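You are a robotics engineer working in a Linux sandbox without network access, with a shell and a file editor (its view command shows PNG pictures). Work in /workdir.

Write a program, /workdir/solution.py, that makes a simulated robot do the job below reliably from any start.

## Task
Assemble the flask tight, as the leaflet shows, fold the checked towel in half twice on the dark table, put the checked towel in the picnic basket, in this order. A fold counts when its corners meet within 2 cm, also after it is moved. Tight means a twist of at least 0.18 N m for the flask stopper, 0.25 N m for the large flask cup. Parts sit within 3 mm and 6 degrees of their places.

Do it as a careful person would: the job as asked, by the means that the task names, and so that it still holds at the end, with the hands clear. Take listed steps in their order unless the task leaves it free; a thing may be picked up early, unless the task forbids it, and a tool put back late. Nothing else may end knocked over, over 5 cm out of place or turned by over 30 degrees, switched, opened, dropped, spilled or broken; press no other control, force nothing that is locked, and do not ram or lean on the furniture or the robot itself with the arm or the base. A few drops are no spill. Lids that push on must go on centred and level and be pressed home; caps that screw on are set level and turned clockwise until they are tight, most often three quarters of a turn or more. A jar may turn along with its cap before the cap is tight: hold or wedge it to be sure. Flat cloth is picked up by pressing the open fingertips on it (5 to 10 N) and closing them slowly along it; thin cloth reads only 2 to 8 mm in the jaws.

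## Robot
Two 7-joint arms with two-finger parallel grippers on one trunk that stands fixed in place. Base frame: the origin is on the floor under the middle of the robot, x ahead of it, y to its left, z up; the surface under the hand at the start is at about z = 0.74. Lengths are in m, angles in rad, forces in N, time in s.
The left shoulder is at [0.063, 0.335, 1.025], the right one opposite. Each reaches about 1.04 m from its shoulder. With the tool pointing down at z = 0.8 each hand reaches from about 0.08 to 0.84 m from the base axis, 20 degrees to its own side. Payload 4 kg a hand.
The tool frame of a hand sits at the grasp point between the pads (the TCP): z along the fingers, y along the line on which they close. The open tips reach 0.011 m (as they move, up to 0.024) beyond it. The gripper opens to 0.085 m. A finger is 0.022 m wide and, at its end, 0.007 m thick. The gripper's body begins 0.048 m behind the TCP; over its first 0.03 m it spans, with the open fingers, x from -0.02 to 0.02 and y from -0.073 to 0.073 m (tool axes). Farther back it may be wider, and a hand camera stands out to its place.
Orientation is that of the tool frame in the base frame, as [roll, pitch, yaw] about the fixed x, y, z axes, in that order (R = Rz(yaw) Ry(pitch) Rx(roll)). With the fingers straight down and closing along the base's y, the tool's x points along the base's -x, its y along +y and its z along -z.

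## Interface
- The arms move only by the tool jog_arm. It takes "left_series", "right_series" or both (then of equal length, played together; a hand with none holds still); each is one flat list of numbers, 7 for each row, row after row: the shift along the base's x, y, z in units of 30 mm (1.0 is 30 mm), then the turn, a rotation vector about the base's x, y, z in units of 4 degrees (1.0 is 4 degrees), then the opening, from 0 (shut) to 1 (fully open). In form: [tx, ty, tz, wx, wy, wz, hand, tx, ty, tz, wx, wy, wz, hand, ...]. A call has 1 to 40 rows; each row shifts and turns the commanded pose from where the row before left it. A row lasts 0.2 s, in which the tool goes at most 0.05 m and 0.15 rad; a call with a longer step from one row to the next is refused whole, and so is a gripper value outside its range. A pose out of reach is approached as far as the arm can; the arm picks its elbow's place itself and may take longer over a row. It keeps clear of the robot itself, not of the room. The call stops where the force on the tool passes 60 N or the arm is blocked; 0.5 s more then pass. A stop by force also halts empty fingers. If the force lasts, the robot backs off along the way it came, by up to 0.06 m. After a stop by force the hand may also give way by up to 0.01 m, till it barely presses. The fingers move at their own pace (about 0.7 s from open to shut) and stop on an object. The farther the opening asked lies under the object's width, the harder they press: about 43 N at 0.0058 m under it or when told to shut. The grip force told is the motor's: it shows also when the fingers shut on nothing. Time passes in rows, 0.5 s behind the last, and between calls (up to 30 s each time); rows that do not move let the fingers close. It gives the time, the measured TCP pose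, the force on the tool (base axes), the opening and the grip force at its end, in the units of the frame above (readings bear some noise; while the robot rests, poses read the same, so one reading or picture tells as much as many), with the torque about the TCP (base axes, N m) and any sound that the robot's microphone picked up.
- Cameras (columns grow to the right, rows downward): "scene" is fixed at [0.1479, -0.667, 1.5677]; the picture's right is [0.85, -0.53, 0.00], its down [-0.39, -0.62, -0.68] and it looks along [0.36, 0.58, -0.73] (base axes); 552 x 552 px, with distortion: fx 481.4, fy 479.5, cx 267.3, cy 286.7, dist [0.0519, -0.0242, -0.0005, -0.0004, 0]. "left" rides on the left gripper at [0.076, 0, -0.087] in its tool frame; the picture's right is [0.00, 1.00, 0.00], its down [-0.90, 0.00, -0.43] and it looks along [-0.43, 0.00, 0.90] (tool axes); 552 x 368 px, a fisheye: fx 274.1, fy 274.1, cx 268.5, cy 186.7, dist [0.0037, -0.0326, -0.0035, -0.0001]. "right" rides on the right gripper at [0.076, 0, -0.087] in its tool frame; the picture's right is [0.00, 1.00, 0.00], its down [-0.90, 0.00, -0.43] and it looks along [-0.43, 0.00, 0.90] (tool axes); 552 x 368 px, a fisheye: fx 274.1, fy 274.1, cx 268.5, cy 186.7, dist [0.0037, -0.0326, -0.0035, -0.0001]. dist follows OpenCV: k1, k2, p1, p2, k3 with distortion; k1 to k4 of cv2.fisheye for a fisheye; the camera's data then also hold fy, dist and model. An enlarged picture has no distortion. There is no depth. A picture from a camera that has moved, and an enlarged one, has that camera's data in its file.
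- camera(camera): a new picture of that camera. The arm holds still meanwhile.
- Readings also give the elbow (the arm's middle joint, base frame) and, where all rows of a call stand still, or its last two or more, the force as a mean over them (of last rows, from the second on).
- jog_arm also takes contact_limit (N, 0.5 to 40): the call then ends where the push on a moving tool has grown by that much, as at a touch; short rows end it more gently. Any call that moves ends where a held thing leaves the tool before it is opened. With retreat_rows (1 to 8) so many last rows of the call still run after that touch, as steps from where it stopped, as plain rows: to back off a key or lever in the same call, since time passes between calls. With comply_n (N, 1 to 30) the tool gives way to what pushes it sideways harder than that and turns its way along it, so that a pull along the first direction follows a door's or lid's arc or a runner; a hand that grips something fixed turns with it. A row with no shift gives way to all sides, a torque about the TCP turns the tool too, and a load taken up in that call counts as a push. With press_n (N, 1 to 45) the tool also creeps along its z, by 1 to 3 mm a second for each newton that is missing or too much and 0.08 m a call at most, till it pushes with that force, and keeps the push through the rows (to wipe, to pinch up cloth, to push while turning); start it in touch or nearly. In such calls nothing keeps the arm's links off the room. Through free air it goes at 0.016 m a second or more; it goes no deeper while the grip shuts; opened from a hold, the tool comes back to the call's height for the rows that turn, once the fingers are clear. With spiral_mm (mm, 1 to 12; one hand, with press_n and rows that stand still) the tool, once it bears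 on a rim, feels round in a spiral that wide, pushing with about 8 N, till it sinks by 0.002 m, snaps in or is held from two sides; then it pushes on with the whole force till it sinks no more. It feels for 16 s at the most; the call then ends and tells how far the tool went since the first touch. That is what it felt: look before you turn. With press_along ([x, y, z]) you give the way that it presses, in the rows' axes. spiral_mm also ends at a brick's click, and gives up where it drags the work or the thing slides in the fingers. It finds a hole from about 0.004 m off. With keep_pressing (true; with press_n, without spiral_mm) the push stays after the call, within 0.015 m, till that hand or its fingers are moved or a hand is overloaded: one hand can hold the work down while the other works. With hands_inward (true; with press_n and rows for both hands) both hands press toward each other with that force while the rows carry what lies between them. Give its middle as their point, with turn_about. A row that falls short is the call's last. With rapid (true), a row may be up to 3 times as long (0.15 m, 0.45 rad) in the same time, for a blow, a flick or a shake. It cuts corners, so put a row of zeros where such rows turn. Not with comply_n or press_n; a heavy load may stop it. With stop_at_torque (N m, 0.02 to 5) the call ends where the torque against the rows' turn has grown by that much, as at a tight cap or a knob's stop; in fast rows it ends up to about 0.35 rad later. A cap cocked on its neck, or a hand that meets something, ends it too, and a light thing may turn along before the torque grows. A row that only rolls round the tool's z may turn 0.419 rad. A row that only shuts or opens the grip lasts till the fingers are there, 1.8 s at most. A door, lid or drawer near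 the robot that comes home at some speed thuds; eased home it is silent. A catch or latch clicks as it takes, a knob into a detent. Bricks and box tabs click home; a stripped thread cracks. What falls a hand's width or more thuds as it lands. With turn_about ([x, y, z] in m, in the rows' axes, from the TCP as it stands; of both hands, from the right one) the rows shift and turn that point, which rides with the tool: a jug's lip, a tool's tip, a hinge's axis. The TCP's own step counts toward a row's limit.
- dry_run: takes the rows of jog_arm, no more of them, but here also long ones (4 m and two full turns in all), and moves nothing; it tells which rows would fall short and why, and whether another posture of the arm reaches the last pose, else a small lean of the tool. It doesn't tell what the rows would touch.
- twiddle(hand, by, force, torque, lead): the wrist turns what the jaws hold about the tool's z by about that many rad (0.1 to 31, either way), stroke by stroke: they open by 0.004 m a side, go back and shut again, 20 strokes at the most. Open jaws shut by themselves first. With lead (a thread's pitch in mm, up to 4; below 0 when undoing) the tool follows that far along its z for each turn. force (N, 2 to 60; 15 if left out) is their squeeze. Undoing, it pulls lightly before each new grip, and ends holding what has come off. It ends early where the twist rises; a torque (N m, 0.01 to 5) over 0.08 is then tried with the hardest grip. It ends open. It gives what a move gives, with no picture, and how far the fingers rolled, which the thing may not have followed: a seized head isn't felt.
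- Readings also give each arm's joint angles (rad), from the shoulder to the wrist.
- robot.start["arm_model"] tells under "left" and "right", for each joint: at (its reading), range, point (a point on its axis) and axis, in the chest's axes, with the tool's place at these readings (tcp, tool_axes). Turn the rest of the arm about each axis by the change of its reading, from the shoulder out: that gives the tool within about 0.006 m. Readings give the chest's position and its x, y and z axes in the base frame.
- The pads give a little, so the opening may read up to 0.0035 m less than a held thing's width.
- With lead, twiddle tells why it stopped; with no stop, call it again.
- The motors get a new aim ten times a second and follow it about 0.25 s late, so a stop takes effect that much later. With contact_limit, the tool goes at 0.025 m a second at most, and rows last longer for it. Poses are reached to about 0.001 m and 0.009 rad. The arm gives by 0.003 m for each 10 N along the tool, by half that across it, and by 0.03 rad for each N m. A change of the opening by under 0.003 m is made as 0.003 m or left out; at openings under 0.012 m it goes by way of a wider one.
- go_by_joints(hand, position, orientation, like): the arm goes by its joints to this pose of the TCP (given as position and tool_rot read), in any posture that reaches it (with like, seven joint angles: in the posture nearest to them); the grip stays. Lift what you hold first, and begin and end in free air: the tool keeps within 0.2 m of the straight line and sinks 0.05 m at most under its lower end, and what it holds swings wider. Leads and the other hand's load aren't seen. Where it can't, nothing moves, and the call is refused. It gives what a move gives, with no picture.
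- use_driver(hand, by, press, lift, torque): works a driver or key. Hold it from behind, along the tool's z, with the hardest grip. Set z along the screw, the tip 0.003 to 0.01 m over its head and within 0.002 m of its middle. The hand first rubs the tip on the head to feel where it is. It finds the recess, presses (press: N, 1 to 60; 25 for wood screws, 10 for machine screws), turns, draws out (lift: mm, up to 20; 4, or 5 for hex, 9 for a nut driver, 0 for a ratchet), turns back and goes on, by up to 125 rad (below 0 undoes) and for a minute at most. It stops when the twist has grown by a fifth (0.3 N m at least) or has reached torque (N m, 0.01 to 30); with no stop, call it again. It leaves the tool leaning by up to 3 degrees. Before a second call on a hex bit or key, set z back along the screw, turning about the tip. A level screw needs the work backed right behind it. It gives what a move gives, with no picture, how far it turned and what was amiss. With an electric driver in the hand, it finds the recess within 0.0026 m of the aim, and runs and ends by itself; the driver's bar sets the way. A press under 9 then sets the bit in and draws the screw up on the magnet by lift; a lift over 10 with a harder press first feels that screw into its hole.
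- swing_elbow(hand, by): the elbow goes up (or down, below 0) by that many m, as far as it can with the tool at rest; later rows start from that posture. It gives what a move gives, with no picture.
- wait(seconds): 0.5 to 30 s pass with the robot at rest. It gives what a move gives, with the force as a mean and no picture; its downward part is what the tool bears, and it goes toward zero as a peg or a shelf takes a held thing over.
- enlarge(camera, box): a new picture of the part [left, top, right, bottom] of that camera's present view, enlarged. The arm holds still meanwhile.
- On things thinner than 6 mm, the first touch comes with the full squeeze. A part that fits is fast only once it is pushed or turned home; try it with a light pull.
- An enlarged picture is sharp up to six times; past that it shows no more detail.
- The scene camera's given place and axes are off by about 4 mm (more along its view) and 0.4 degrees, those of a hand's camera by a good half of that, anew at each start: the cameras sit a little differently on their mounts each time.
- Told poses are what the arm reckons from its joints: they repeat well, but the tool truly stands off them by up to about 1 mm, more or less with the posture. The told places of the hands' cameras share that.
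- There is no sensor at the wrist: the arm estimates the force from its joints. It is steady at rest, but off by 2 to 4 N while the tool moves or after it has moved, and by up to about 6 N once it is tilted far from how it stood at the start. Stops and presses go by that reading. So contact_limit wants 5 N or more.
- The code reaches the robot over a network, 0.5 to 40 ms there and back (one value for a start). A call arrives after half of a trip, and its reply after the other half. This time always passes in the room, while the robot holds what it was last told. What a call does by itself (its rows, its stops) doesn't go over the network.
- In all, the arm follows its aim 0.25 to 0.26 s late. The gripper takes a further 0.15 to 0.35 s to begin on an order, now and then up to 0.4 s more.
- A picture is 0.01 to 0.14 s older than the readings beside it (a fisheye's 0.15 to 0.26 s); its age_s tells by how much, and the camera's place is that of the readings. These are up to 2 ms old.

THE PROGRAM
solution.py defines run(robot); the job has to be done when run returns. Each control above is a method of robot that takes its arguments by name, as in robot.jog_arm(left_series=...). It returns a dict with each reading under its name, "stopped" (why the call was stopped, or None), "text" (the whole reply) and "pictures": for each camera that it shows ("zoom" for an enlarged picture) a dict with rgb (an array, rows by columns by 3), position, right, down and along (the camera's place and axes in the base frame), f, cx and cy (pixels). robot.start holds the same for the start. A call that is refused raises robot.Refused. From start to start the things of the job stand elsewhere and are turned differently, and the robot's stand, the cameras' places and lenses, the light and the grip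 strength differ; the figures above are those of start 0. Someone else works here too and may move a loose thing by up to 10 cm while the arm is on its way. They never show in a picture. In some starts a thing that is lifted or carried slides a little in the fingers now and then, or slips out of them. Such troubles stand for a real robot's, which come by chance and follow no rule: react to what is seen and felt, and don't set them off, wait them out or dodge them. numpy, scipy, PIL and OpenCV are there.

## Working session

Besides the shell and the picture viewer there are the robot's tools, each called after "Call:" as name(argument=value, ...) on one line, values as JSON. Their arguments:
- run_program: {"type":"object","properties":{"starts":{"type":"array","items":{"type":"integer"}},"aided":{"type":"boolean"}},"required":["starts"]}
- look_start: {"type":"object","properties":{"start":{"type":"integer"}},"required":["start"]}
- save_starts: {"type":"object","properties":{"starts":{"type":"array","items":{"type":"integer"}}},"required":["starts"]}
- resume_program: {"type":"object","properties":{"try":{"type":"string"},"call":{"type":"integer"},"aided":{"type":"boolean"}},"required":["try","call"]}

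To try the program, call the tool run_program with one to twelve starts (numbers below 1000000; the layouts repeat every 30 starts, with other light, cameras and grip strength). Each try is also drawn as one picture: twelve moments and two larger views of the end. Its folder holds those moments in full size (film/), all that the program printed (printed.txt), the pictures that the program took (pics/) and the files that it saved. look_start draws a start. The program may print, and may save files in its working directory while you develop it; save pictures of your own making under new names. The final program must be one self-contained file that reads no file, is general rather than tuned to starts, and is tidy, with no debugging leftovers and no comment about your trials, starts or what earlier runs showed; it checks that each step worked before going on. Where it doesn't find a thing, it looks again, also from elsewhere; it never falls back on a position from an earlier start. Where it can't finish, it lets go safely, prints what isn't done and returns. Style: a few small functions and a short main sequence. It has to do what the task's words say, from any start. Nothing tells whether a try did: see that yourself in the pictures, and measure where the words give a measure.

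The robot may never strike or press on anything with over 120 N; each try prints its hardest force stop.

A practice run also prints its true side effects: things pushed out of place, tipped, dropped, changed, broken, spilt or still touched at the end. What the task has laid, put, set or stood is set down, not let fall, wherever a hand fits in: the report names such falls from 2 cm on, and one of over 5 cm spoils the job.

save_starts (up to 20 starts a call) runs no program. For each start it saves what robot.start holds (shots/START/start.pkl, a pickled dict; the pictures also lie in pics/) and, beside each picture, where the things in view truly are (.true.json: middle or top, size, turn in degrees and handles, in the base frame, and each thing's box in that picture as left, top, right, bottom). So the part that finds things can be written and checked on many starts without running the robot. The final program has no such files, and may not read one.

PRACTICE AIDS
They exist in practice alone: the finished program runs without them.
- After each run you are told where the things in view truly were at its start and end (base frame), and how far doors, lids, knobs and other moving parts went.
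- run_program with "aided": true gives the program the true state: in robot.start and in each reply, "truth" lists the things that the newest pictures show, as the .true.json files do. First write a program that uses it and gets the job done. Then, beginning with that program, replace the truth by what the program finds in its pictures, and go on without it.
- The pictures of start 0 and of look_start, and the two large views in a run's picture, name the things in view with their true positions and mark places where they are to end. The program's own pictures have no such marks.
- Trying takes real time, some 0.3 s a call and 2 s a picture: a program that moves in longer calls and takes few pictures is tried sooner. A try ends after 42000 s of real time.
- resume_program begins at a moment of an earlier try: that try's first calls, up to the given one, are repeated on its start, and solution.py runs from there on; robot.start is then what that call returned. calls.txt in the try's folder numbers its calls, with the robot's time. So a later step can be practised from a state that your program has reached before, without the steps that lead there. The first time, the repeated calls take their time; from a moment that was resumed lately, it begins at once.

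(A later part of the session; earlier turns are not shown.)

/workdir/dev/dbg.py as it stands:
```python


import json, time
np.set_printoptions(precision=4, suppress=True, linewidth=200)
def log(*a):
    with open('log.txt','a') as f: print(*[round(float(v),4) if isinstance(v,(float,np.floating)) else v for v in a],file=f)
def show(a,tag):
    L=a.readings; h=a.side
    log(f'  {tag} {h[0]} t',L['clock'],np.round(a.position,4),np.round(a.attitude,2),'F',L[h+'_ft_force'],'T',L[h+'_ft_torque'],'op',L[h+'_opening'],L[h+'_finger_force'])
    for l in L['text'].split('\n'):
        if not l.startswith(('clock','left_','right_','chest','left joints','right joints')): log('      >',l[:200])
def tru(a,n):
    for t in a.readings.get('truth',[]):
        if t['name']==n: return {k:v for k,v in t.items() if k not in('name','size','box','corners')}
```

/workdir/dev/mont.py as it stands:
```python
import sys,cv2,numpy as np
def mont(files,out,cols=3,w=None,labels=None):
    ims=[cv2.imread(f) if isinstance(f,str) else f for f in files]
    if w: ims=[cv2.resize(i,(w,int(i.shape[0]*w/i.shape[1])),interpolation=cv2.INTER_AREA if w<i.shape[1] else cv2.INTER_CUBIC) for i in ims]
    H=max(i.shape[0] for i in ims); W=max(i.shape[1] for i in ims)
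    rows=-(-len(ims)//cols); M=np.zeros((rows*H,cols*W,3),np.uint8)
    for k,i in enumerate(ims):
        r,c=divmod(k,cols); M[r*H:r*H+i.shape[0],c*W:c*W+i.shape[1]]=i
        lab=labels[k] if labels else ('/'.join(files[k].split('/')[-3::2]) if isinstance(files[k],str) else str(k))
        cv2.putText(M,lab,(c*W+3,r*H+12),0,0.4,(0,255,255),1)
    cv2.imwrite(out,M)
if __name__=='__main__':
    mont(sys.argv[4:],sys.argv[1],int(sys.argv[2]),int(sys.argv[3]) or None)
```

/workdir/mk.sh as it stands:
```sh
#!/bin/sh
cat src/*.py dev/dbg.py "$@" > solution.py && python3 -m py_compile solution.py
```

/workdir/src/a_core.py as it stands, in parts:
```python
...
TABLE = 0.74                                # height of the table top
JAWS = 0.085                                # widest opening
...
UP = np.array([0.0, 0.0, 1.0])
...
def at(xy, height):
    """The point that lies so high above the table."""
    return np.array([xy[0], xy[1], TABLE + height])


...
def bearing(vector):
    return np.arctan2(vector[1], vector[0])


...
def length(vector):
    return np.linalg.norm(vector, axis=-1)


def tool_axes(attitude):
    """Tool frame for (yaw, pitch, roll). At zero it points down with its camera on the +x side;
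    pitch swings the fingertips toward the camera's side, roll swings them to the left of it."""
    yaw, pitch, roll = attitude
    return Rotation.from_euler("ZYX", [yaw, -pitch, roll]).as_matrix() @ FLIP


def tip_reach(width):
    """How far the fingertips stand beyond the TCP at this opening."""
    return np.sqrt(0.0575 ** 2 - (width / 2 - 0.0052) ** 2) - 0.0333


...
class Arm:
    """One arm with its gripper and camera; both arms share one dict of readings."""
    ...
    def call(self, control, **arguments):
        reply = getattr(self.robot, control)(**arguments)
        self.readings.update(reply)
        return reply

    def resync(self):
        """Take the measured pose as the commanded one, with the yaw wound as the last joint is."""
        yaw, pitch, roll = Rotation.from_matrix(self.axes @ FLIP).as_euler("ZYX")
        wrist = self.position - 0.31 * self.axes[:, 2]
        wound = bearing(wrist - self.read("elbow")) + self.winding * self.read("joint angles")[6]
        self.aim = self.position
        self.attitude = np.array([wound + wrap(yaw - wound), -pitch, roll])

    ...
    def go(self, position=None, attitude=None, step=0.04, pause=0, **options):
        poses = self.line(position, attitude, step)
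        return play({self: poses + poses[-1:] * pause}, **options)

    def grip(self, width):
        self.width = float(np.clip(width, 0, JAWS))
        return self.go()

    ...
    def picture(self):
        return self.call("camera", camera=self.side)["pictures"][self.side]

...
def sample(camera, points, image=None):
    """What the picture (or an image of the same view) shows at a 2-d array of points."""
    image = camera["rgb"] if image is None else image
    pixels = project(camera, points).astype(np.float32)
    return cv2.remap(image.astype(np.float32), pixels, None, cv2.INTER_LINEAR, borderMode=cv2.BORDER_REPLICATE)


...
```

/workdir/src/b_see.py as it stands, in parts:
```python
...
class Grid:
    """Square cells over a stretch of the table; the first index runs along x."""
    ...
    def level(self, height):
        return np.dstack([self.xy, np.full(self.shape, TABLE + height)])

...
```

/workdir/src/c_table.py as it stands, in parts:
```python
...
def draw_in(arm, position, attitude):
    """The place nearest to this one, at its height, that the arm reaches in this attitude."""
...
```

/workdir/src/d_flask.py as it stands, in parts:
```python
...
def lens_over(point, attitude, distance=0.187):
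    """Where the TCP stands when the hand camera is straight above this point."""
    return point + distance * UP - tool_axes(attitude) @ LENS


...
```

View /workdir/pics/m.png

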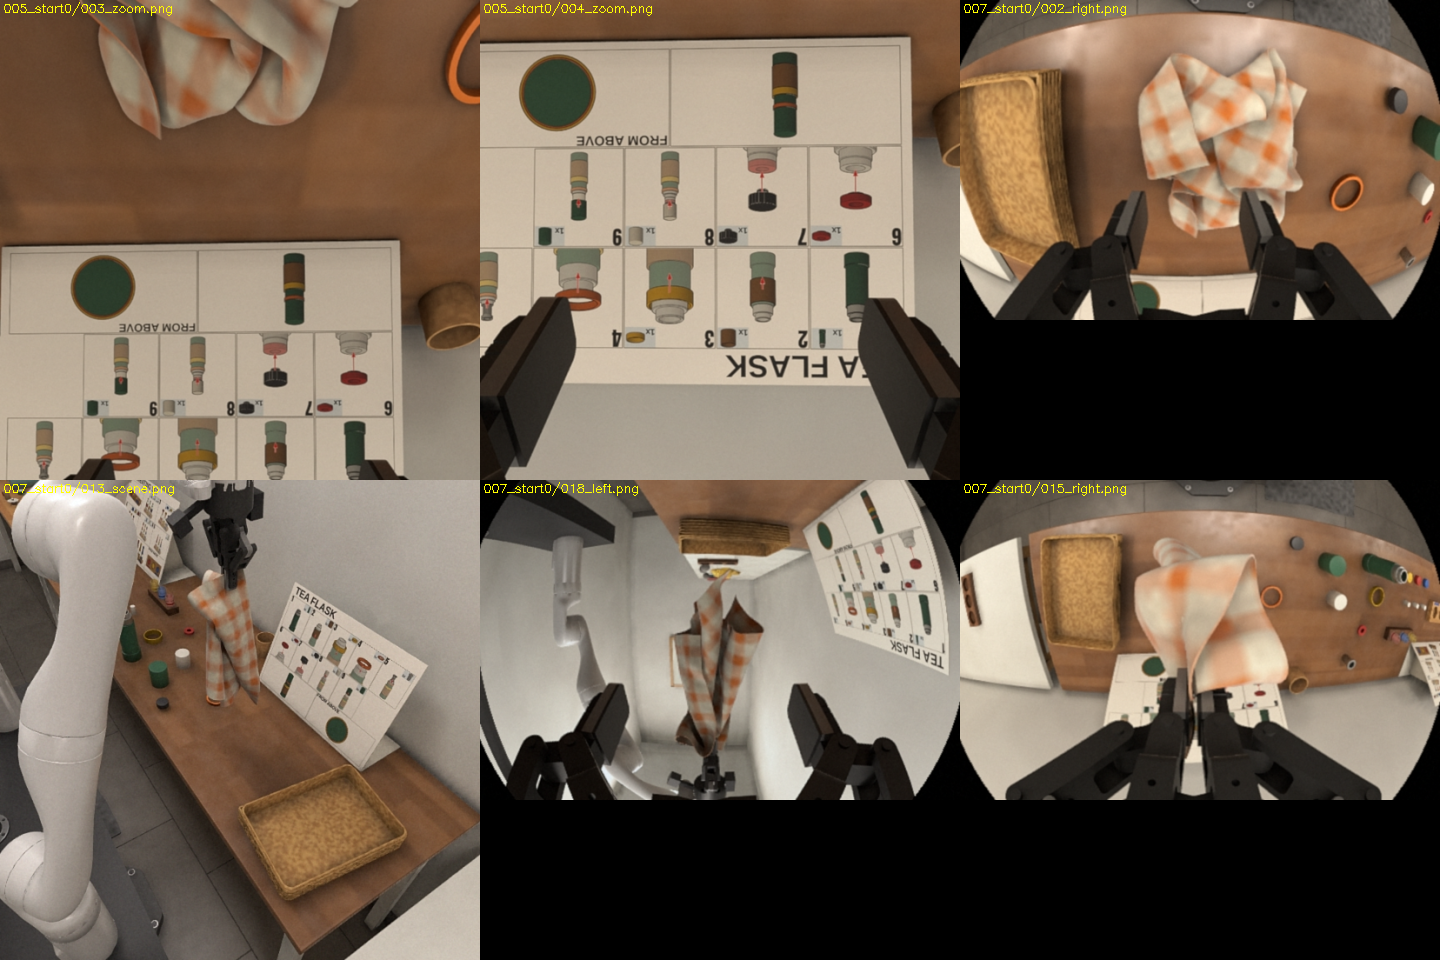

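```bash
cd /workdir && tail -1 runs/017_start2/calls.txt && cat > dev/cloth.py <<'E'

import time as _t
def tw(a,tag=''):
    t=tru(a,'checked towel')
    if t is None: a.call('camera',camera='scene'); t=tru(a,'checked towel')
    c=np.array(t['own_corners']); log(tag,'t',a.readings['clock'],'real',round(_t.time()-T0),'corners',np.round((c-[0,0,TABLE])*1000).astype(int).tolist(),'open',t['lies_open'],'top',t['top_z'],{k:v for k,v in t.items() if k not in('centre','own_corners','lies_open','top_z')}); return c
T0=_t.time()
def scene(a,tag=''):
    a.call('camera',camera='scene'); return tw(a,tag)
def pinch(a,xy,att,width=0.045,force=7,h=0.03):
    a.width=width; z=tool_axes(att)[:,2]; p=at(xy,0)-tip_reach(width)*z+0.011*abs(np.sin(att[1]))*UP
    a.go(p+max(h,0.08)*UP,att); a.go(p+0.012*UP); a.go(p-0.004*UP,contact_limit=6); show(a,'touch')
    rows=[]
    for w in list(np.linspace(width,0,9)[1:])+[0,0]: rows+=[0,0,0,0,0,0,float(w/JAWS)]
    a.call('jog_arm',**{a.side+'_series':rows},press_n=force,press_along=[0,0,-1]); a.width=0; a.resync(); show(a,'pinched')
def top_view(a,xy,name,d=0.45):
    att=np.array([0,0.3,0]); a.go(at(a.aim,max(a.aim[2]-TABLE,0.3))); a.go(draw_in(a,lens_over(at(xy,0),att,d),att),att,pause=3); v=a.picture()
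    g=Grid(np.array(xy)-0.25,np.array(xy)+0.25,0.001); im=sample(v,g.level(0.002)).astype(np.uint8)[::-1,::-1,::-1]; cv2.imwrite(name+'.png',im); return v
def arms_of(robot):
    R=dict(robot.start); return Arm(robot,'left',R),Arm(robot,'right',R)
E
cat > dev/x5.py <<'E'
def run(robot):
    L,R=arms_of(robot)
    xy=np.array([0.51,0.285]); h=0.202-0.03+0.02
    L.width=JAWS; L.go(at(xy,0.26),(0,0,0)); L.go(at(xy,h)); L.grip(0); L.go(at(xy,h+0.015)); L.go(at([0.73,0.44],h+0.015),step=0.02); L.go(at([0.73,0.44],h-0.003),contact_limit=6); L.grip(JAWS); L.go(L.aim+0.08*UP)
    c=scene(L); top_view(L,[0.5,-0.08],'v0')
    d=np.array([0.547,-0.132])-c[3,:2]; d/=length(d)
    pinch(L,c[3,:2]+0.025*d,(bearing(d),0,0)); L.picture()
    L.go(L.aim+0.1*UP,step=0.02); scene(L,'lift'); L.picture()
    L.go(at([0.5,0.05],0.5),(0,0,0),step=0.03,pause=5); scene(L,'hang'); show(L,'hang'); L.picture()
E
./mk.sh dev/cloth.py dev/x5.py
```

```text
272 491.1 s camera
```

Call:
resume_program(try="017_start2", call=272, aided=true)

```text
start 2: the program ran to its end; ended at 527 s after 25 calls; force stops 0; side effects: picnic towel is still touched; picture: runs/018_start2/film.png
truly, at the start (base frame, m): tea flask middle [0.514, 0.281, 0.821], turned 170.0 degrees; cork sleeve middle [0.651, 0.192, 0.77], turned -117.0 degrees; grip band middle [0.392, 0.292, 0.749], turned -10.0 degrees; shoulder ring middle [0.513, 0.378, 0.745], turned 99.0 degrees; leaf infuser middle [0.707, 0.432, 0.765], turned 135.0 degrees; stopper seal middle [0.559, 0.093, 0.746], turned -3.0 degrees; small flask cup middle [0.542, 0.171, 0.764], turned -117.0 degrees; flask stopper middle [0.611, 0.275, 0.751], turned -125.0 degrees; large flask cup middle [0.635, 0.383, 0.771], turned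 -4.0 degrees; checked towel middle [0.547, -0.132, 0.762], its own corners [[0.534, -0.098, 0.741], [0.655, -0.196, 0.772], [0.568, -0.145, 0.798], [0.458, -0.041, 0.741]], 23% lying open; dark table top [0.58, 0.41, 0.74], turned -90.0 degrees; picnic basket top [0.512, -0.433, 0.745], turned -93.0 degrees; flask leaflet middle [0.757, -0.14, 0.883], turned -89.0 degrees
truly, at the end (base frame, m): tea flask middle [0.731, 0.441, 0.821], turned 156.0 degrees; cork sleeve middle [0.731, 0.442, 0.8], turned -115.0 degrees; grip band middle [0.731, 0.442, 0.839], turned -136.0 degrees; shoulder ring middle [0.731, 0.441, 0.875], turned 26.0 degrees; large flask cup middle [0.731, 0.441, 0.911], turned 147.0 degrees; checked towel middle [0.518, 0.042, 0.976], its own corners [[0.512, 0.04, 0.94], [0.56, 0.008, 0.741], [0.45, 0.076, 0.821], [0.483, 0.083, 1.145]], 12% lying open; dark table top [0.58, 0.41, 0.74], turned -90.0 degrees; picnic basket top [0.512, -0.433, 0.745], turned -93.0 degrees; picnic basket middle [0.512, -0.433, 0.767], turned -93.0 degrees
```

```bash
cd /workdir; cut -c1-260 runs/018_start2/log.txt; ls runs/018_start2/pics/*.png; python3 dev/mont.py pics/m.png 3 480 runs/018_start2/v0.png $(ls runs/018_start2/pics/*.png | tail -5)
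```

```text
 t 504.4 real 1093 corners [[534, -98, 1], [655, -196, 32], [568, -145, 58], [458, -41, 1]] open 0.23 top 0.809 {}
  touch l t 514.4 [ 0.4759 -0.0605  0.7649] [-0.79 -0.    0.  ] F [1.3, 1.6, 1.7] T [-0.27, 0.16, 0.05] op 0.0453 0.3
      > stopped in row 1 (left hand): the force on the tool changed by as much as was asked; the commanded pose now lies on the row's line, as far along as the tool got
  pinched l t 522.1 [ 0.476  -0.0625  0.7673] [-0.8   0.01 -0.01] F [-1.3, 0.7, 6.9] T [-0.08, 0.14, -0.12] op 0.0084 9.7
lift t 523.6 real 1156 corners [[534, -98, 1], [656, -199, 31], [518, -135, 36], [492, -26, 54]] open 0.25 top 0.846 {}
hang t 527.2 real 1174 corners [[513, 40, 200], [561, 7, 2], [450, 76, 82], [483, 83, 405]] open 0.12 top 1.188 {}
  hang l t 527.2 [0.4974 0.0433 1.2036] [-0.06 -0.    0.01] F [0.6, 0.2, -1.3] T [-0.02, 0.12, -0.11] op 0.0021 27.2
      > taken
runs/018_start2/pics/310_scene.png
runs/018_start2/pics/311_left.png
runs/018_start2/pics/312_right.png
runs/018_start2/pics/321_scene.png
runs/018_start2/pics/324_left.png
runs/018_start2/pics/329_left.png
runs/018_start2/pics/331_scene.png
runs/018_start2/pics/332_left.png
runs/018_start2/pics/334_scene.png
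runs/018_start2/pics/335_left.png
```

View /workdir/pics/m.png

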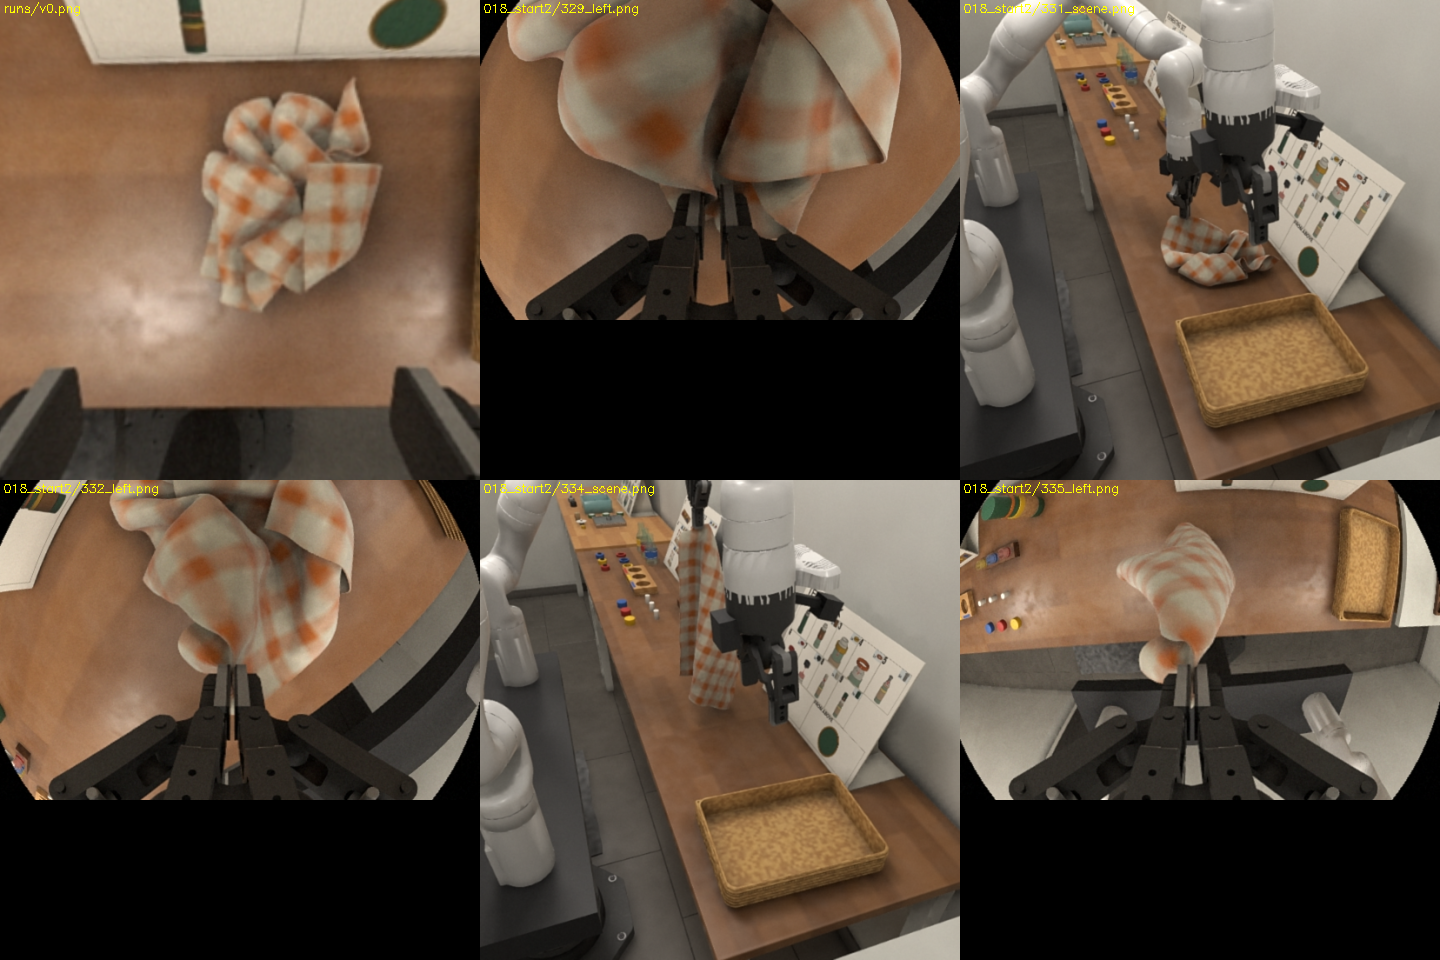

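```bash
cd /workdir && tail -1 runs/018_start2/calls.txt
cat > dev/x5.py <<'E'
def run(robot):
    L,R=arms_of(robot); L.width=0
    R.go([0.4,-0.55,1.12])
    L.go(at([0.5,0.1],0.42),(0,0,0),step=0.02); L.go(at([0.5,0.42],0.04),step=0.025); c=scene(L,'laid'); L.grip(0.04); L.go(L.aim+0.06*UP)
    top_view(L,[0.52,0.2],'v0'); c=scene(L,'released')
    k=np.argmin(c[:,1]); d=np.array([0.5,0.3])-c[k,:2]; d/=length(d)
    pinch(L,c[k,:2]+0.025*d,(bearing(d),0,0),width=0.04); L.picture()
    L.go(L.aim+0.1*UP,step=0.02); scene(L,'lift'); L.picture()
    L.go(at([0.46,0.15],0.52),(0,0.3,0),step=0.03,pause=5); scene(L,'hang'); show(L,'hang'); L.picture()
E
./mk.sh dev/cloth.py dev/x5.py
```

```text
297 527.2 s camera
```

Call:
resume_program(try="018_start2", call=297, aided=true)

```text
start 2: the program ran to its end; ended at 556 s after 23 calls; force stops 0; side effects: picnic towel is still touched; picture: runs/019_start2/film.png
truly, at the start (base frame, m): tea flask middle [0.514, 0.281, 0.821], turned 170.0 degrees; cork sleeve middle [0.651, 0.192, 0.77], turned -117.0 degrees; grip band middle [0.392, 0.292, 0.749], turned -10.0 degrees; shoulder ring middle [0.513, 0.378, 0.745], turned 99.0 degrees; leaf infuser middle [0.707, 0.432, 0.765], turned 135.0 degrees; stopper seal middle [0.559, 0.093, 0.746], turned -3.0 degrees; small flask cup middle [0.542, 0.171, 0.764], turned -117.0 degrees; flask stopper middle [0.611, 0.275, 0.751], turned -125.0 degrees; large flask cup middle [0.635, 0.383, 0.771], turned -4.0 degrees; checked towel middle [0.547, -0.132, 0.762], its own corners [[0.534, -0.098, 0.741], [0.655, -0.196, 0.772], [0.568, -0.145, 0.798], [0.458, -0.041, 0.741]], 23% lying open; dark table top [0.58, 0.41, 0.74], turned -90.0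 degrees; picnic basket top [0.512, -0.433, 0.745], turned -93.0 degrees; flask leaflet middle [0.757, -0.14, 0.883], turned -89.0 degrees
truly, at the end (base frame, m): tea flask middle [0.731, 0.441, 0.821], turned 156.0 degrees; cork sleeve middle [0.731, 0.442, 0.8], turned -115.0 degrees; grip band middle [0.731, 0.442, 0.839], turned -136.0 degrees; shoulder ring middle [0.731, 0.441, 0.875], turned 26.0 degrees; large flask cup middle [0.731, 0.441, 0.911], turned 147.0 degrees; checked towel middle [0.484, 0.172, 1.051], its own corners [[0.511, 0.159, 0.902], [0.442, 0.16, 1.207], [0.49, 0.145, 0.998], [0.532, 0.23, 0.83]], 12% lying open; dark table top [0.58, 0.41, 0.74], turned -90.0 degrees; picnic basket top [0.512, -0.433, 0.745], turned -93.0 degrees; picnic basket middle [0.512, -0.433, 0.767], turned -93.0 degrees
```

```bash
cd /workdir; d=$(ls -d runs/* | tail -1); cut -c1-200 $d/log.txt | grep -v '  > '; python3 dev/mont.py pics/m.png 3 420 $d/v0.png $(ls $d/pics/*.png | tail -5)
```

```text
laid t 533.9 real 140 corners [[475, 265, 2], [577, 47, 1], [438, 185, 1], [508, 437, 1]] open 0.4 top 0.792 {}
released t 540.0 real 148 corners [[475, 265, 1], [577, 47, 1], [438, 185, 1], [509, 438, 1]] open 0.4 top 0.792 {}
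  touch l t 545.9 [0.569  0.0703 0.7643] [ 1.86 -0.   -0.  ] F [0.1, 0.8, 0.6] T [-0.03, 0.13, 0.05] op 0.0399 0.5
  pinched l t 550.2 [0.5701 0.0689 0.7655] [ 1.87 -0.   -0.01] F [0.9, 0.0, 7.0] T [-0.08, 0.22, -0.05] op 0.0024 28.1
lift t 551.7 real 180 corners [[475, 261, 1], [571, 46, 81], [438, 185, 1], [514, 438, 1]] open 0.36 top 0.85 {}
hang t 556.5 real 205 corners [[512, 159, 162], [442, 160, 467], [490, 145, 258], [533, 231, 90]] open 0.12 top 1.245 {}
  hang l t 556.5 [0.4584 0.1525 1.255 ] [0.  0.3 0. ] F [-0.4, -0.4, -0.6] T [0.12, -0.02, 0.0] op 0.0024 27.9
```

View /workdir/pics/m.png

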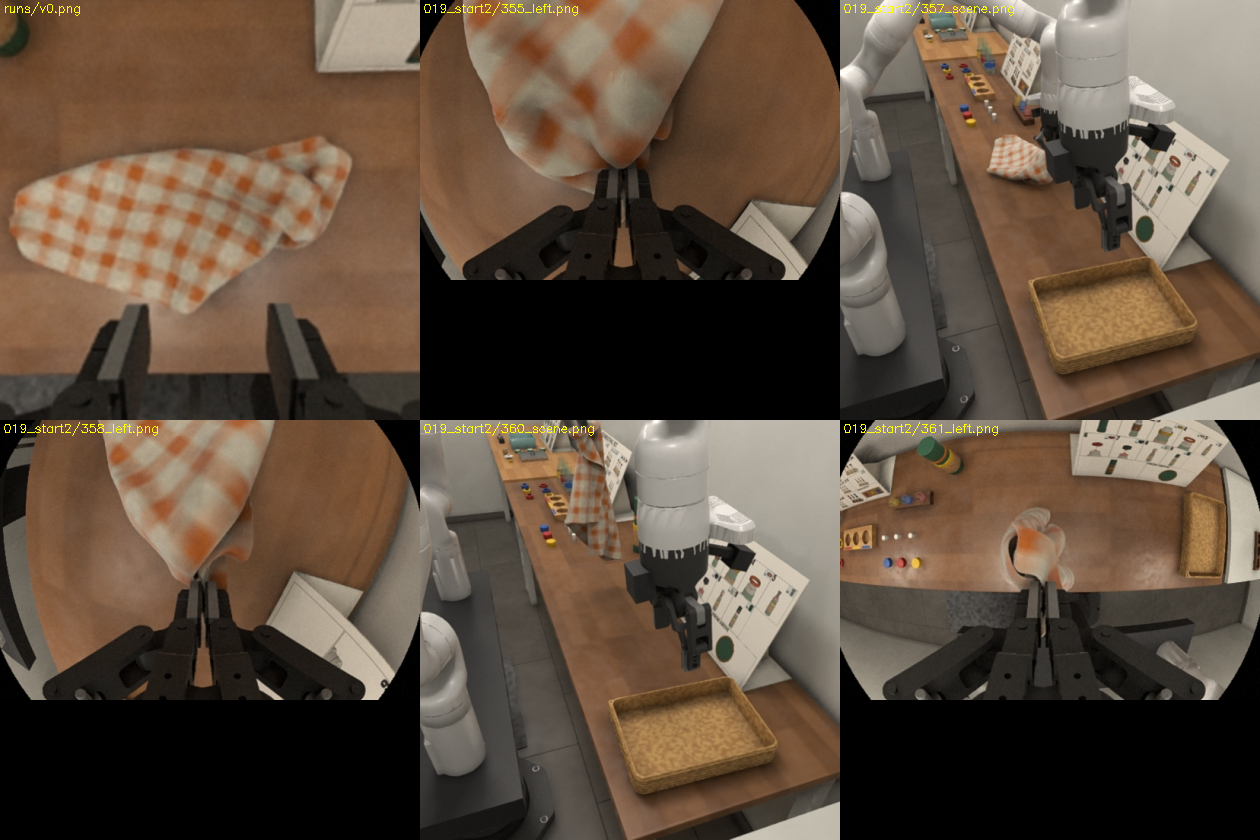

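```bash
cd /workdir
tail -1 runs/019_start2/calls.txt; cat > dev/x5.py <<'E'
def run(robot):
    L,R=arms_of(robot); L.width=0
    L.go(at([0.5,-0.1],0.45),(0,0.2,0),step=0.02); L.go(at([0.5,0.33],0.04),(0,0,0),step=0.03); L.go(at([0.5,0.38],0.03),step=0.02); L.grip(0.04); L.go(L.aim+0.06*UP)
    top_view(L,[0.52,0.17],'v0'); c=scene(L,'released')
E
./mk.sh dev/cloth.py dev/x5.py
```

```text
320 556.5 s camera
```

Call:
resume_program(try="019_start2", call=320, aided=true)

```text
start 2: the program ran to its end; ended at 573 s after 11 calls; force stops 0; side effects: none; picture: runs/020_start2/film.png
truly, at the start (base frame, m): tea flask middle [0.514, 0.281, 0.821], turned 170.0 degrees; cork sleeve middle [0.651, 0.192, 0.77], turned -117.0 degrees; grip band middle [0.392, 0.292, 0.749], turned -10.0 degrees; shoulder ring middle [0.513, 0.378, 0.745], turned 99.0 degrees; leaf infuser middle [0.707, 0.432, 0.765], turned 135.0 degrees; stopper seal middle [0.559, 0.093, 0.746], turned -3.0 degrees; small flask cup middle [0.542, 0.171, 0.764], turned -117.0 degrees; flask stopper middle [0.611, 0.275, 0.751], turned -125.0 degrees; large flask cup middle [0.635, 0.383, 0.771], turned -4.0 degrees; checked towel middle [0.547, -0.132, 0.762], its own corners [[0.534, -0.098, 0.741], [0.655, -0.196, 0.772], [0.568, -0.145, 0.798], [0.458, -0.041, 0.741]], 23% lying open; dark table top [0.58, 0.41, 0.74], turned -90.0 degrees; picnic basket top [0.512, -0.433, 0.745], turned -93.0 degrees; flask leaflet middle [0.757, -0.14, 0.883], turned -89.0 degrees
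truly, at the end (base frame, m): tea flask middle [0.731, 0.441, 0.821], turned 156.0 degrees; cork sleeve middle [0.731, 0.442, 0.8], turned -115.0 degrees; grip band middle [0.731, 0.442, 0.839], turned -136.0 degrees; shoulder ring middle [0.731, 0.441, 0.875], turned 26.0 degrees; large flask cup middle [0.731, 0.441, 0.911], turned 147.0 degrees; checked towel middle [0.54, 0.207, 0.751], its own corners [[0.561, 0.044, 0.761], [0.464, 0.353, 0.744], [0.512, 0.157, 0.742], [0.588, 0.043, 0.741]], 35% lying open; dark table top [0.58, 0.41, 0.74], turned -90.0 degrees; picnic basket top [0.512, -0.433, 0.745], turned -93.0 degrees; picnic basket middle [0.512, -0.433, 0.767], turned -93.0 degrees
```

```bash
cd /workdir; d=$(ls -d runs/* | tail -1); cut -c1-200 $d/log.txt | grep -v '  > '; tail -1 $d/calls.txt; cp $d/v0.png pics/m.png
```

```text
released t 573.0 real 166 corners [[561, 44, 21], [464, 353, 4], [512, 157, 2], [588, 43, 1]] open 0.35 top 0.785 {}
331 573.0 s camera
```

View /workdir/pics/m.png

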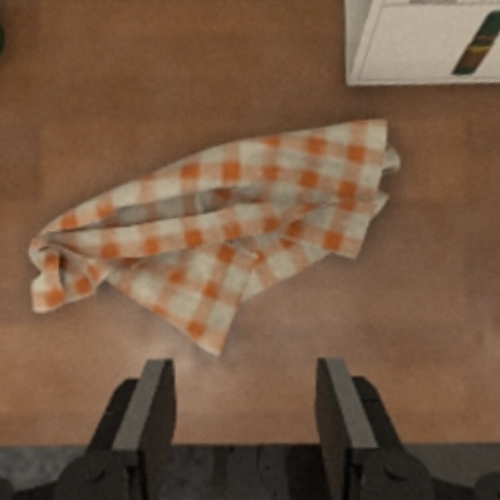

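```bash
cd /workdir && ls && wc -l src/*.py dev/*.py
```

```text
__pycache__
dev
mk.sh
pics
runs
shots
solution.py
src
start0
  244 src/a_core.py
  131 src/b_see.py
  156 src/c_table.py
  336 src/d_flask.py
   24 dev/cam.py
   20 dev/cloth.py
    4 dev/common.py
   14 dev/dbg.py
   31 dev/lib0.py
   13 dev/mont.py
   13 dev/t1.py
   14 dev/t2.py
   23 dev/t3.py
   28 dev/t4.py
   13 dev/t5.py
   12 dev/t6.py
   11 dev/t7.py
   19 dev/t8.py
   17 dev/tab.py
   58 dev/x1.py
   10 dev/x2.py
   10 dev/x3.py
   10 dev/x4.py
    4 dev/x5.py
 1215 total
```

```bash
cd /workdir && cat src/a_core.py
```

```text
"""Assemble the tea flask, fold the checked towel twice and lay it in the picnic basket."""
from collections import namedtuple

import cv2
import numpy as np
from scipy import ndimage, optimize
from scipy.spatial.transform import Rotation

TABLE = 0.74                                # height of the table top
JAWS = 0.085                                # widest opening
LENS = np.array([0.076, 0.0, -0.087])       # hand camera in the tool frame
PALM = 0.047                                # from the TCP back to the gripper's body
UPPER, FORE = 0.421, 0.314                  # lengths of upper arm and forearm
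UP = np.array([0.0, 0.0, 1.0])
FLIP = np.diag([1.0, -1.0, -1.0])


class Failure(Exception):
    """A step could not be done."""


class Mishap(Failure):
    """A step went wrong, but is worth another try."""


# ---------------------------------------------------------------- geometry

def at(xy, height):
    """The point that lies so high above the table."""
    return np.array([xy[0], xy[1], TABLE + height])


def heading(angle):
    return np.array([np.cos(angle), np.sin(angle)])


def bearing(vector):
    return np.arctan2(vector[1], vector[0])


def wrap(angle):
    return (angle + np.pi) % (2 * np.pi) - np.pi


def length(vector):
    return np.linalg.norm(vector, axis=-1)


def tool_axes(attitude):
    """Tool frame for (yaw, pitch, roll). At zero it points down with its camera on the +x side;
    pitch swings the fingertips toward the camera's side, roll swings them to the left of it."""
    yaw, pitch, roll = attitude
    return Rotation.from_euler("ZYX", [yaw, -pitch, roll]).as_matrix() @ FLIP


def tip_reach(width):
    """How far the fingertips stand beyond the TCP at this opening."""
    return np.sqrt(0.0575 ** 2 - (width / 2 - 0.0052) ** 2) - 0.0333


# ---------------------------------------------------------------- arms

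class Arm:
    """One arm with its gripper and camera; both arms share one dict of readings."""

    def __init__(self, robot, side, readings):
        self.robot, self.side, self.readings = robot, side, readings
        self.winding = -1 if side == "left" else 1
        self.shoulder = np.array([0.06, -0.33 * self.winding, 1.025])
        self.width = min(self.opening, JAWS)
        self.lens_error = np.zeros(3)
        self.load = self.wood = None
        self.lens = self.picture()
        self.lens_axes = {name: self.axes.T @ self.lens[name] for name in ("right", "down", "along")}
        self.resync()

    def read(self, name):
        return np.array(self.readings[f"{self.side}_{name}"])

    @property
    def position(self):
        return self.read("position")

    @property
    def axes(self):
        return Rotation.from_euler("xyz", self.read("tool_rot")).as_matrix()

    @property
    def opening(self):
        return float(self.read("opening"))

    def call(self, control, **arguments):
        reply = getattr(self.robot, control)(**arguments)
        self.readings.update(reply)
        return reply

    def resync(self):
        """Take the measured pose as the commanded one, with the yaw wound as the last joint is."""
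        yaw, pitch, roll = Rotation.from_matrix(self.axes @ FLIP).as_euler("ZYX")
        wrist = self.position - 0.31 * self.axes[:, 2]
        wound = bearing(wrist - self.read("elbow")) + self.winding * self.read("joint angles")[6]
        self.aim = self.position
        self.attitude = np.array([wound + wrap(yaw - wound), -pitch, roll])

    def posture(self, position, attitude, margin=0.0):
        """The joint angles for a pose with the elbow straight up, or None if it is too near or too far."""
        axes = tool_axes(attitude)
        span = position - 0.31 * axes[:, 2] - self.shoulder
        reach = length(span)
        if not 0.245 + margin < reach < 0.735 - margin:
            return None
        lean = np.arccos(span[2] / reach) - np.arccos((reach ** 2 + UPPER ** 2 - FORE ** 2) / (2 * UPPER * reach))
        bend = np.arccos((reach ** 2 - UPPER ** 2 - FORE ** 2) / (2 * UPPER * FORE))
        forearm = Rotation.from_euler("ZY", [bearing(span), lean + bend])
        roll, flex, spin = (forearm.inv() * Rotation.from_matrix(axes @ np.diag([-1, -1, 1]))).as_euler("ZYZ")
        if abs(roll) > np.pi / 2:
            roll, flex, spin = wrap(roll + np.pi), -flex, wrap(spin + np.pi)
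        return np.array([bearing(span) * self.winding, lean, 0, bend, -roll * self.winding, flex, -spin * self.winding])

    def reaches(self, position, attitude, margin=0.015):
        """Whether the arm gets to this pose with some play left in its joints."""
        joints = self.posture(position, attitude, margin)
        return joints is not None and abs(joints[5]) < 1.95 and abs(attitude[0] - joints[0] * self.winding) < 2.5

    def swing(self, position, attitude):
        """Go to a pose by the joints, ending with the elbow up."""
        self.call("go_by_joints", hand=self.side, position=[float(value) for value in position],
                  orientation=Rotation.from_matrix(tool_axes(attitude)).as_euler("xyz").tolist(),
                  like=self.posture(position, attitude).tolist())
        self.aim, self.attitude = np.array(position), np.array(attitude)

    def rows(self, poses):
        """Rows of jog_arm that lead through these (position, attitude) poses."""
        rows, here, axes = [], self.aim, tool_axes(self.attitude)
        for position, attitude in poses:
            turned = tool_axes(attitude)
            turn = Rotation.from_matrix(turned @ axes.T).as_rotvec(degrees=True)
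            rows += [*(position - here) / 0.03, *turn / 4, self.width / JAWS]
            here, axes = position, turned
        return [float(value) for value in rows]

    def line(self, position=None, attitude=None, step=0.04, count=None, start=None):
        """Evenly spaced poses from the present (or the given) pose to another."""
        here, held = start or (self.aim, self.attitude)
        position = here if position is None else np.asarray(position, float)
        attitude = held if attitude is None else np.asarray(attitude, float)
        count = count or int(max(length(position - here) / step, np.abs(attitude - held).sum() / 0.14)) + 1
        return [(here + (position - here) * k / count, held + (attitude - held) * k / count)
                for k in range(1, count + 1)]

    def go(self, position=None, attitude=None, step=0.04, pause=0, **options):
        poses = self.line(position, attitude, step)
        return play({self: poses + poses[-1:] * pause}, **options)

    def grip(self, width):
        self.width = float(np.clip(width, 0, JAWS))
        return self.go()

    def settle(self, position, attitude):
        """Go to a pose and trim away what the joints' friction leaves over."""
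        self.go(position, attitude, pause=1)
        for _ in range(4):
            miss = position - self.position
            lean = Rotation.from_matrix(tool_axes(attitude) @ self.axes.T).as_rotvec()
            if length(miss[:2]) < 0.0004 and length(lean[:2]) < 0.005:
                break
            row = [*0.7 * miss / 0.03, *0.5 * np.degrees(lean) / 4, self.width / JAWS]
            self.call("jog_arm", **{f"{self.side}_series": [float(value) for value in row]})

    def picture(self):
        return self.call("camera", camera=self.side)["pictures"][self.side]

    def close_up(self, centre, radius):
        """An enlarged picture of the level disc around this point."""
        camera = dict(self.lens, position=self.position + self.axes @ LENS,
                      **{name: self.axes @ axis for name, axis in self.lens_axes.items()})
        outline = project(camera, centre + radius * SPOKES)
        box = np.clip([outline.min(0), outline.max(0)], 0, camera["rgb"].shape[1::-1]).ravel()
        return self.call("enlarge", camera=self.side, box=[int(v) for v in box])["pictures"]["zoom"]


def play(paths, **options):
    """Move one arm or both through their poses; True if all of them were reached."""
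    count = max(map(len, paths.values()))
    paths = {arm: poses + poses[-1:] * (count - len(poses)) for arm, poses in paths.items()}
    for first in range(0, count, 40):
        part = {arm: poses[first:first + 40] for arm, poses in paths.items()}
        series = {f"{arm.side}_series": arm.rows(poses) for arm, poses in part.items()}
        reply = next(iter(paths)).call("jog_arm", **series, **options)
        arrived = not reply["stopped"] and "out of reach" not in reply["text"]
        for arm, poses in part.items():
            arm.aim, arm.attitude = poses[-1]
            if not arrived or "press_n" in options:
                arm.resync()
        if not arrived:
            return False
    return True


# ---------------------------------------------------------------- pictures

SPOKES = np.array([[*heading(angle), 0] for angle in np.linspace(0, 2 * np.pi, 72, endpoint=False)])


def project(camera, points):
    """Pixel (column, row) of base-frame points."""
    offset = np.asarray(points) - camera["position"]
    x, y, z = (offset @ camera[name] for name in ("right", "down", "along"))
    if camera.get("model") == "fisheye":
        off_axis = np.hypot(x, y) + 1e-9
        angle = np.arctan2(off_axis, z)
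        scale = angle * np.polyval([*camera["dist"][::-1], 1], angle ** 2) / off_axis
    else:
        scale = 1 / np.maximum(z, 1e-6)
    return np.stack([camera["cx"] + camera["f"] * x * scale,
                     camera["cy"] + camera.get("fy", camera["f"]) * y * scale], -1)


def sample(camera, points, image=None):
    """What the picture (or an image of the same view) shows at a 2-d array of points."""
    image = camera["rgb"] if image is None else image
    pixels = project(camera, points).astype(np.float32)
    return cv2.remap(image.astype(np.float32), pixels, None, cv2.INTER_LINEAR, borderMode=cv2.BORDER_REPLICATE)


def rim_contrast(camera, centre, radii):
    """For each radius, how strongly the colour changes across that circle, all the way round."""
    polar = np.sqrt(sample(camera, centre + SPOKES[:, None] * radii[:, None]))
    return length(np.gradient(cv2.GaussianBlur(polar, (7, 1), 1.3), axis=1).mean(0))


def fit_rims(camera, guess, rims, span=0.006):
    """Centre of the level concentric rims near the guess, and how clear they are."""
    def contrast(shift, pitch):
        radii = np.arange(min(rims) - 0.0012, max(rims) + 0.0012, pitch)
        profile = rim_contrast(camera, guess + np.append(shift, 0) / 1000, radii)
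        return sum(profile[np.abs(radii - rim) < 0.0007].max() for rim in rims)

    steps = np.arange(-span, span + 1e-6, 0.001) * 1000
    rough = max((np.array([x, y]) for x in steps for y in steps), key=lambda shift: contrast(shift, 0.0004))
    simplex = rough + [[0, 0], [0.5, 0], [0, 0.5]]
    best = optimize.minimize(lambda shift: -contrast(shift, 0.0001), rough, method="Nelder-Mead",
                             options={"initial_simplex": simplex, "xatol": 0.02, "fatol": 1e-3})
    return guess + np.append(best.x, 0) / 1000, -best.fun
```

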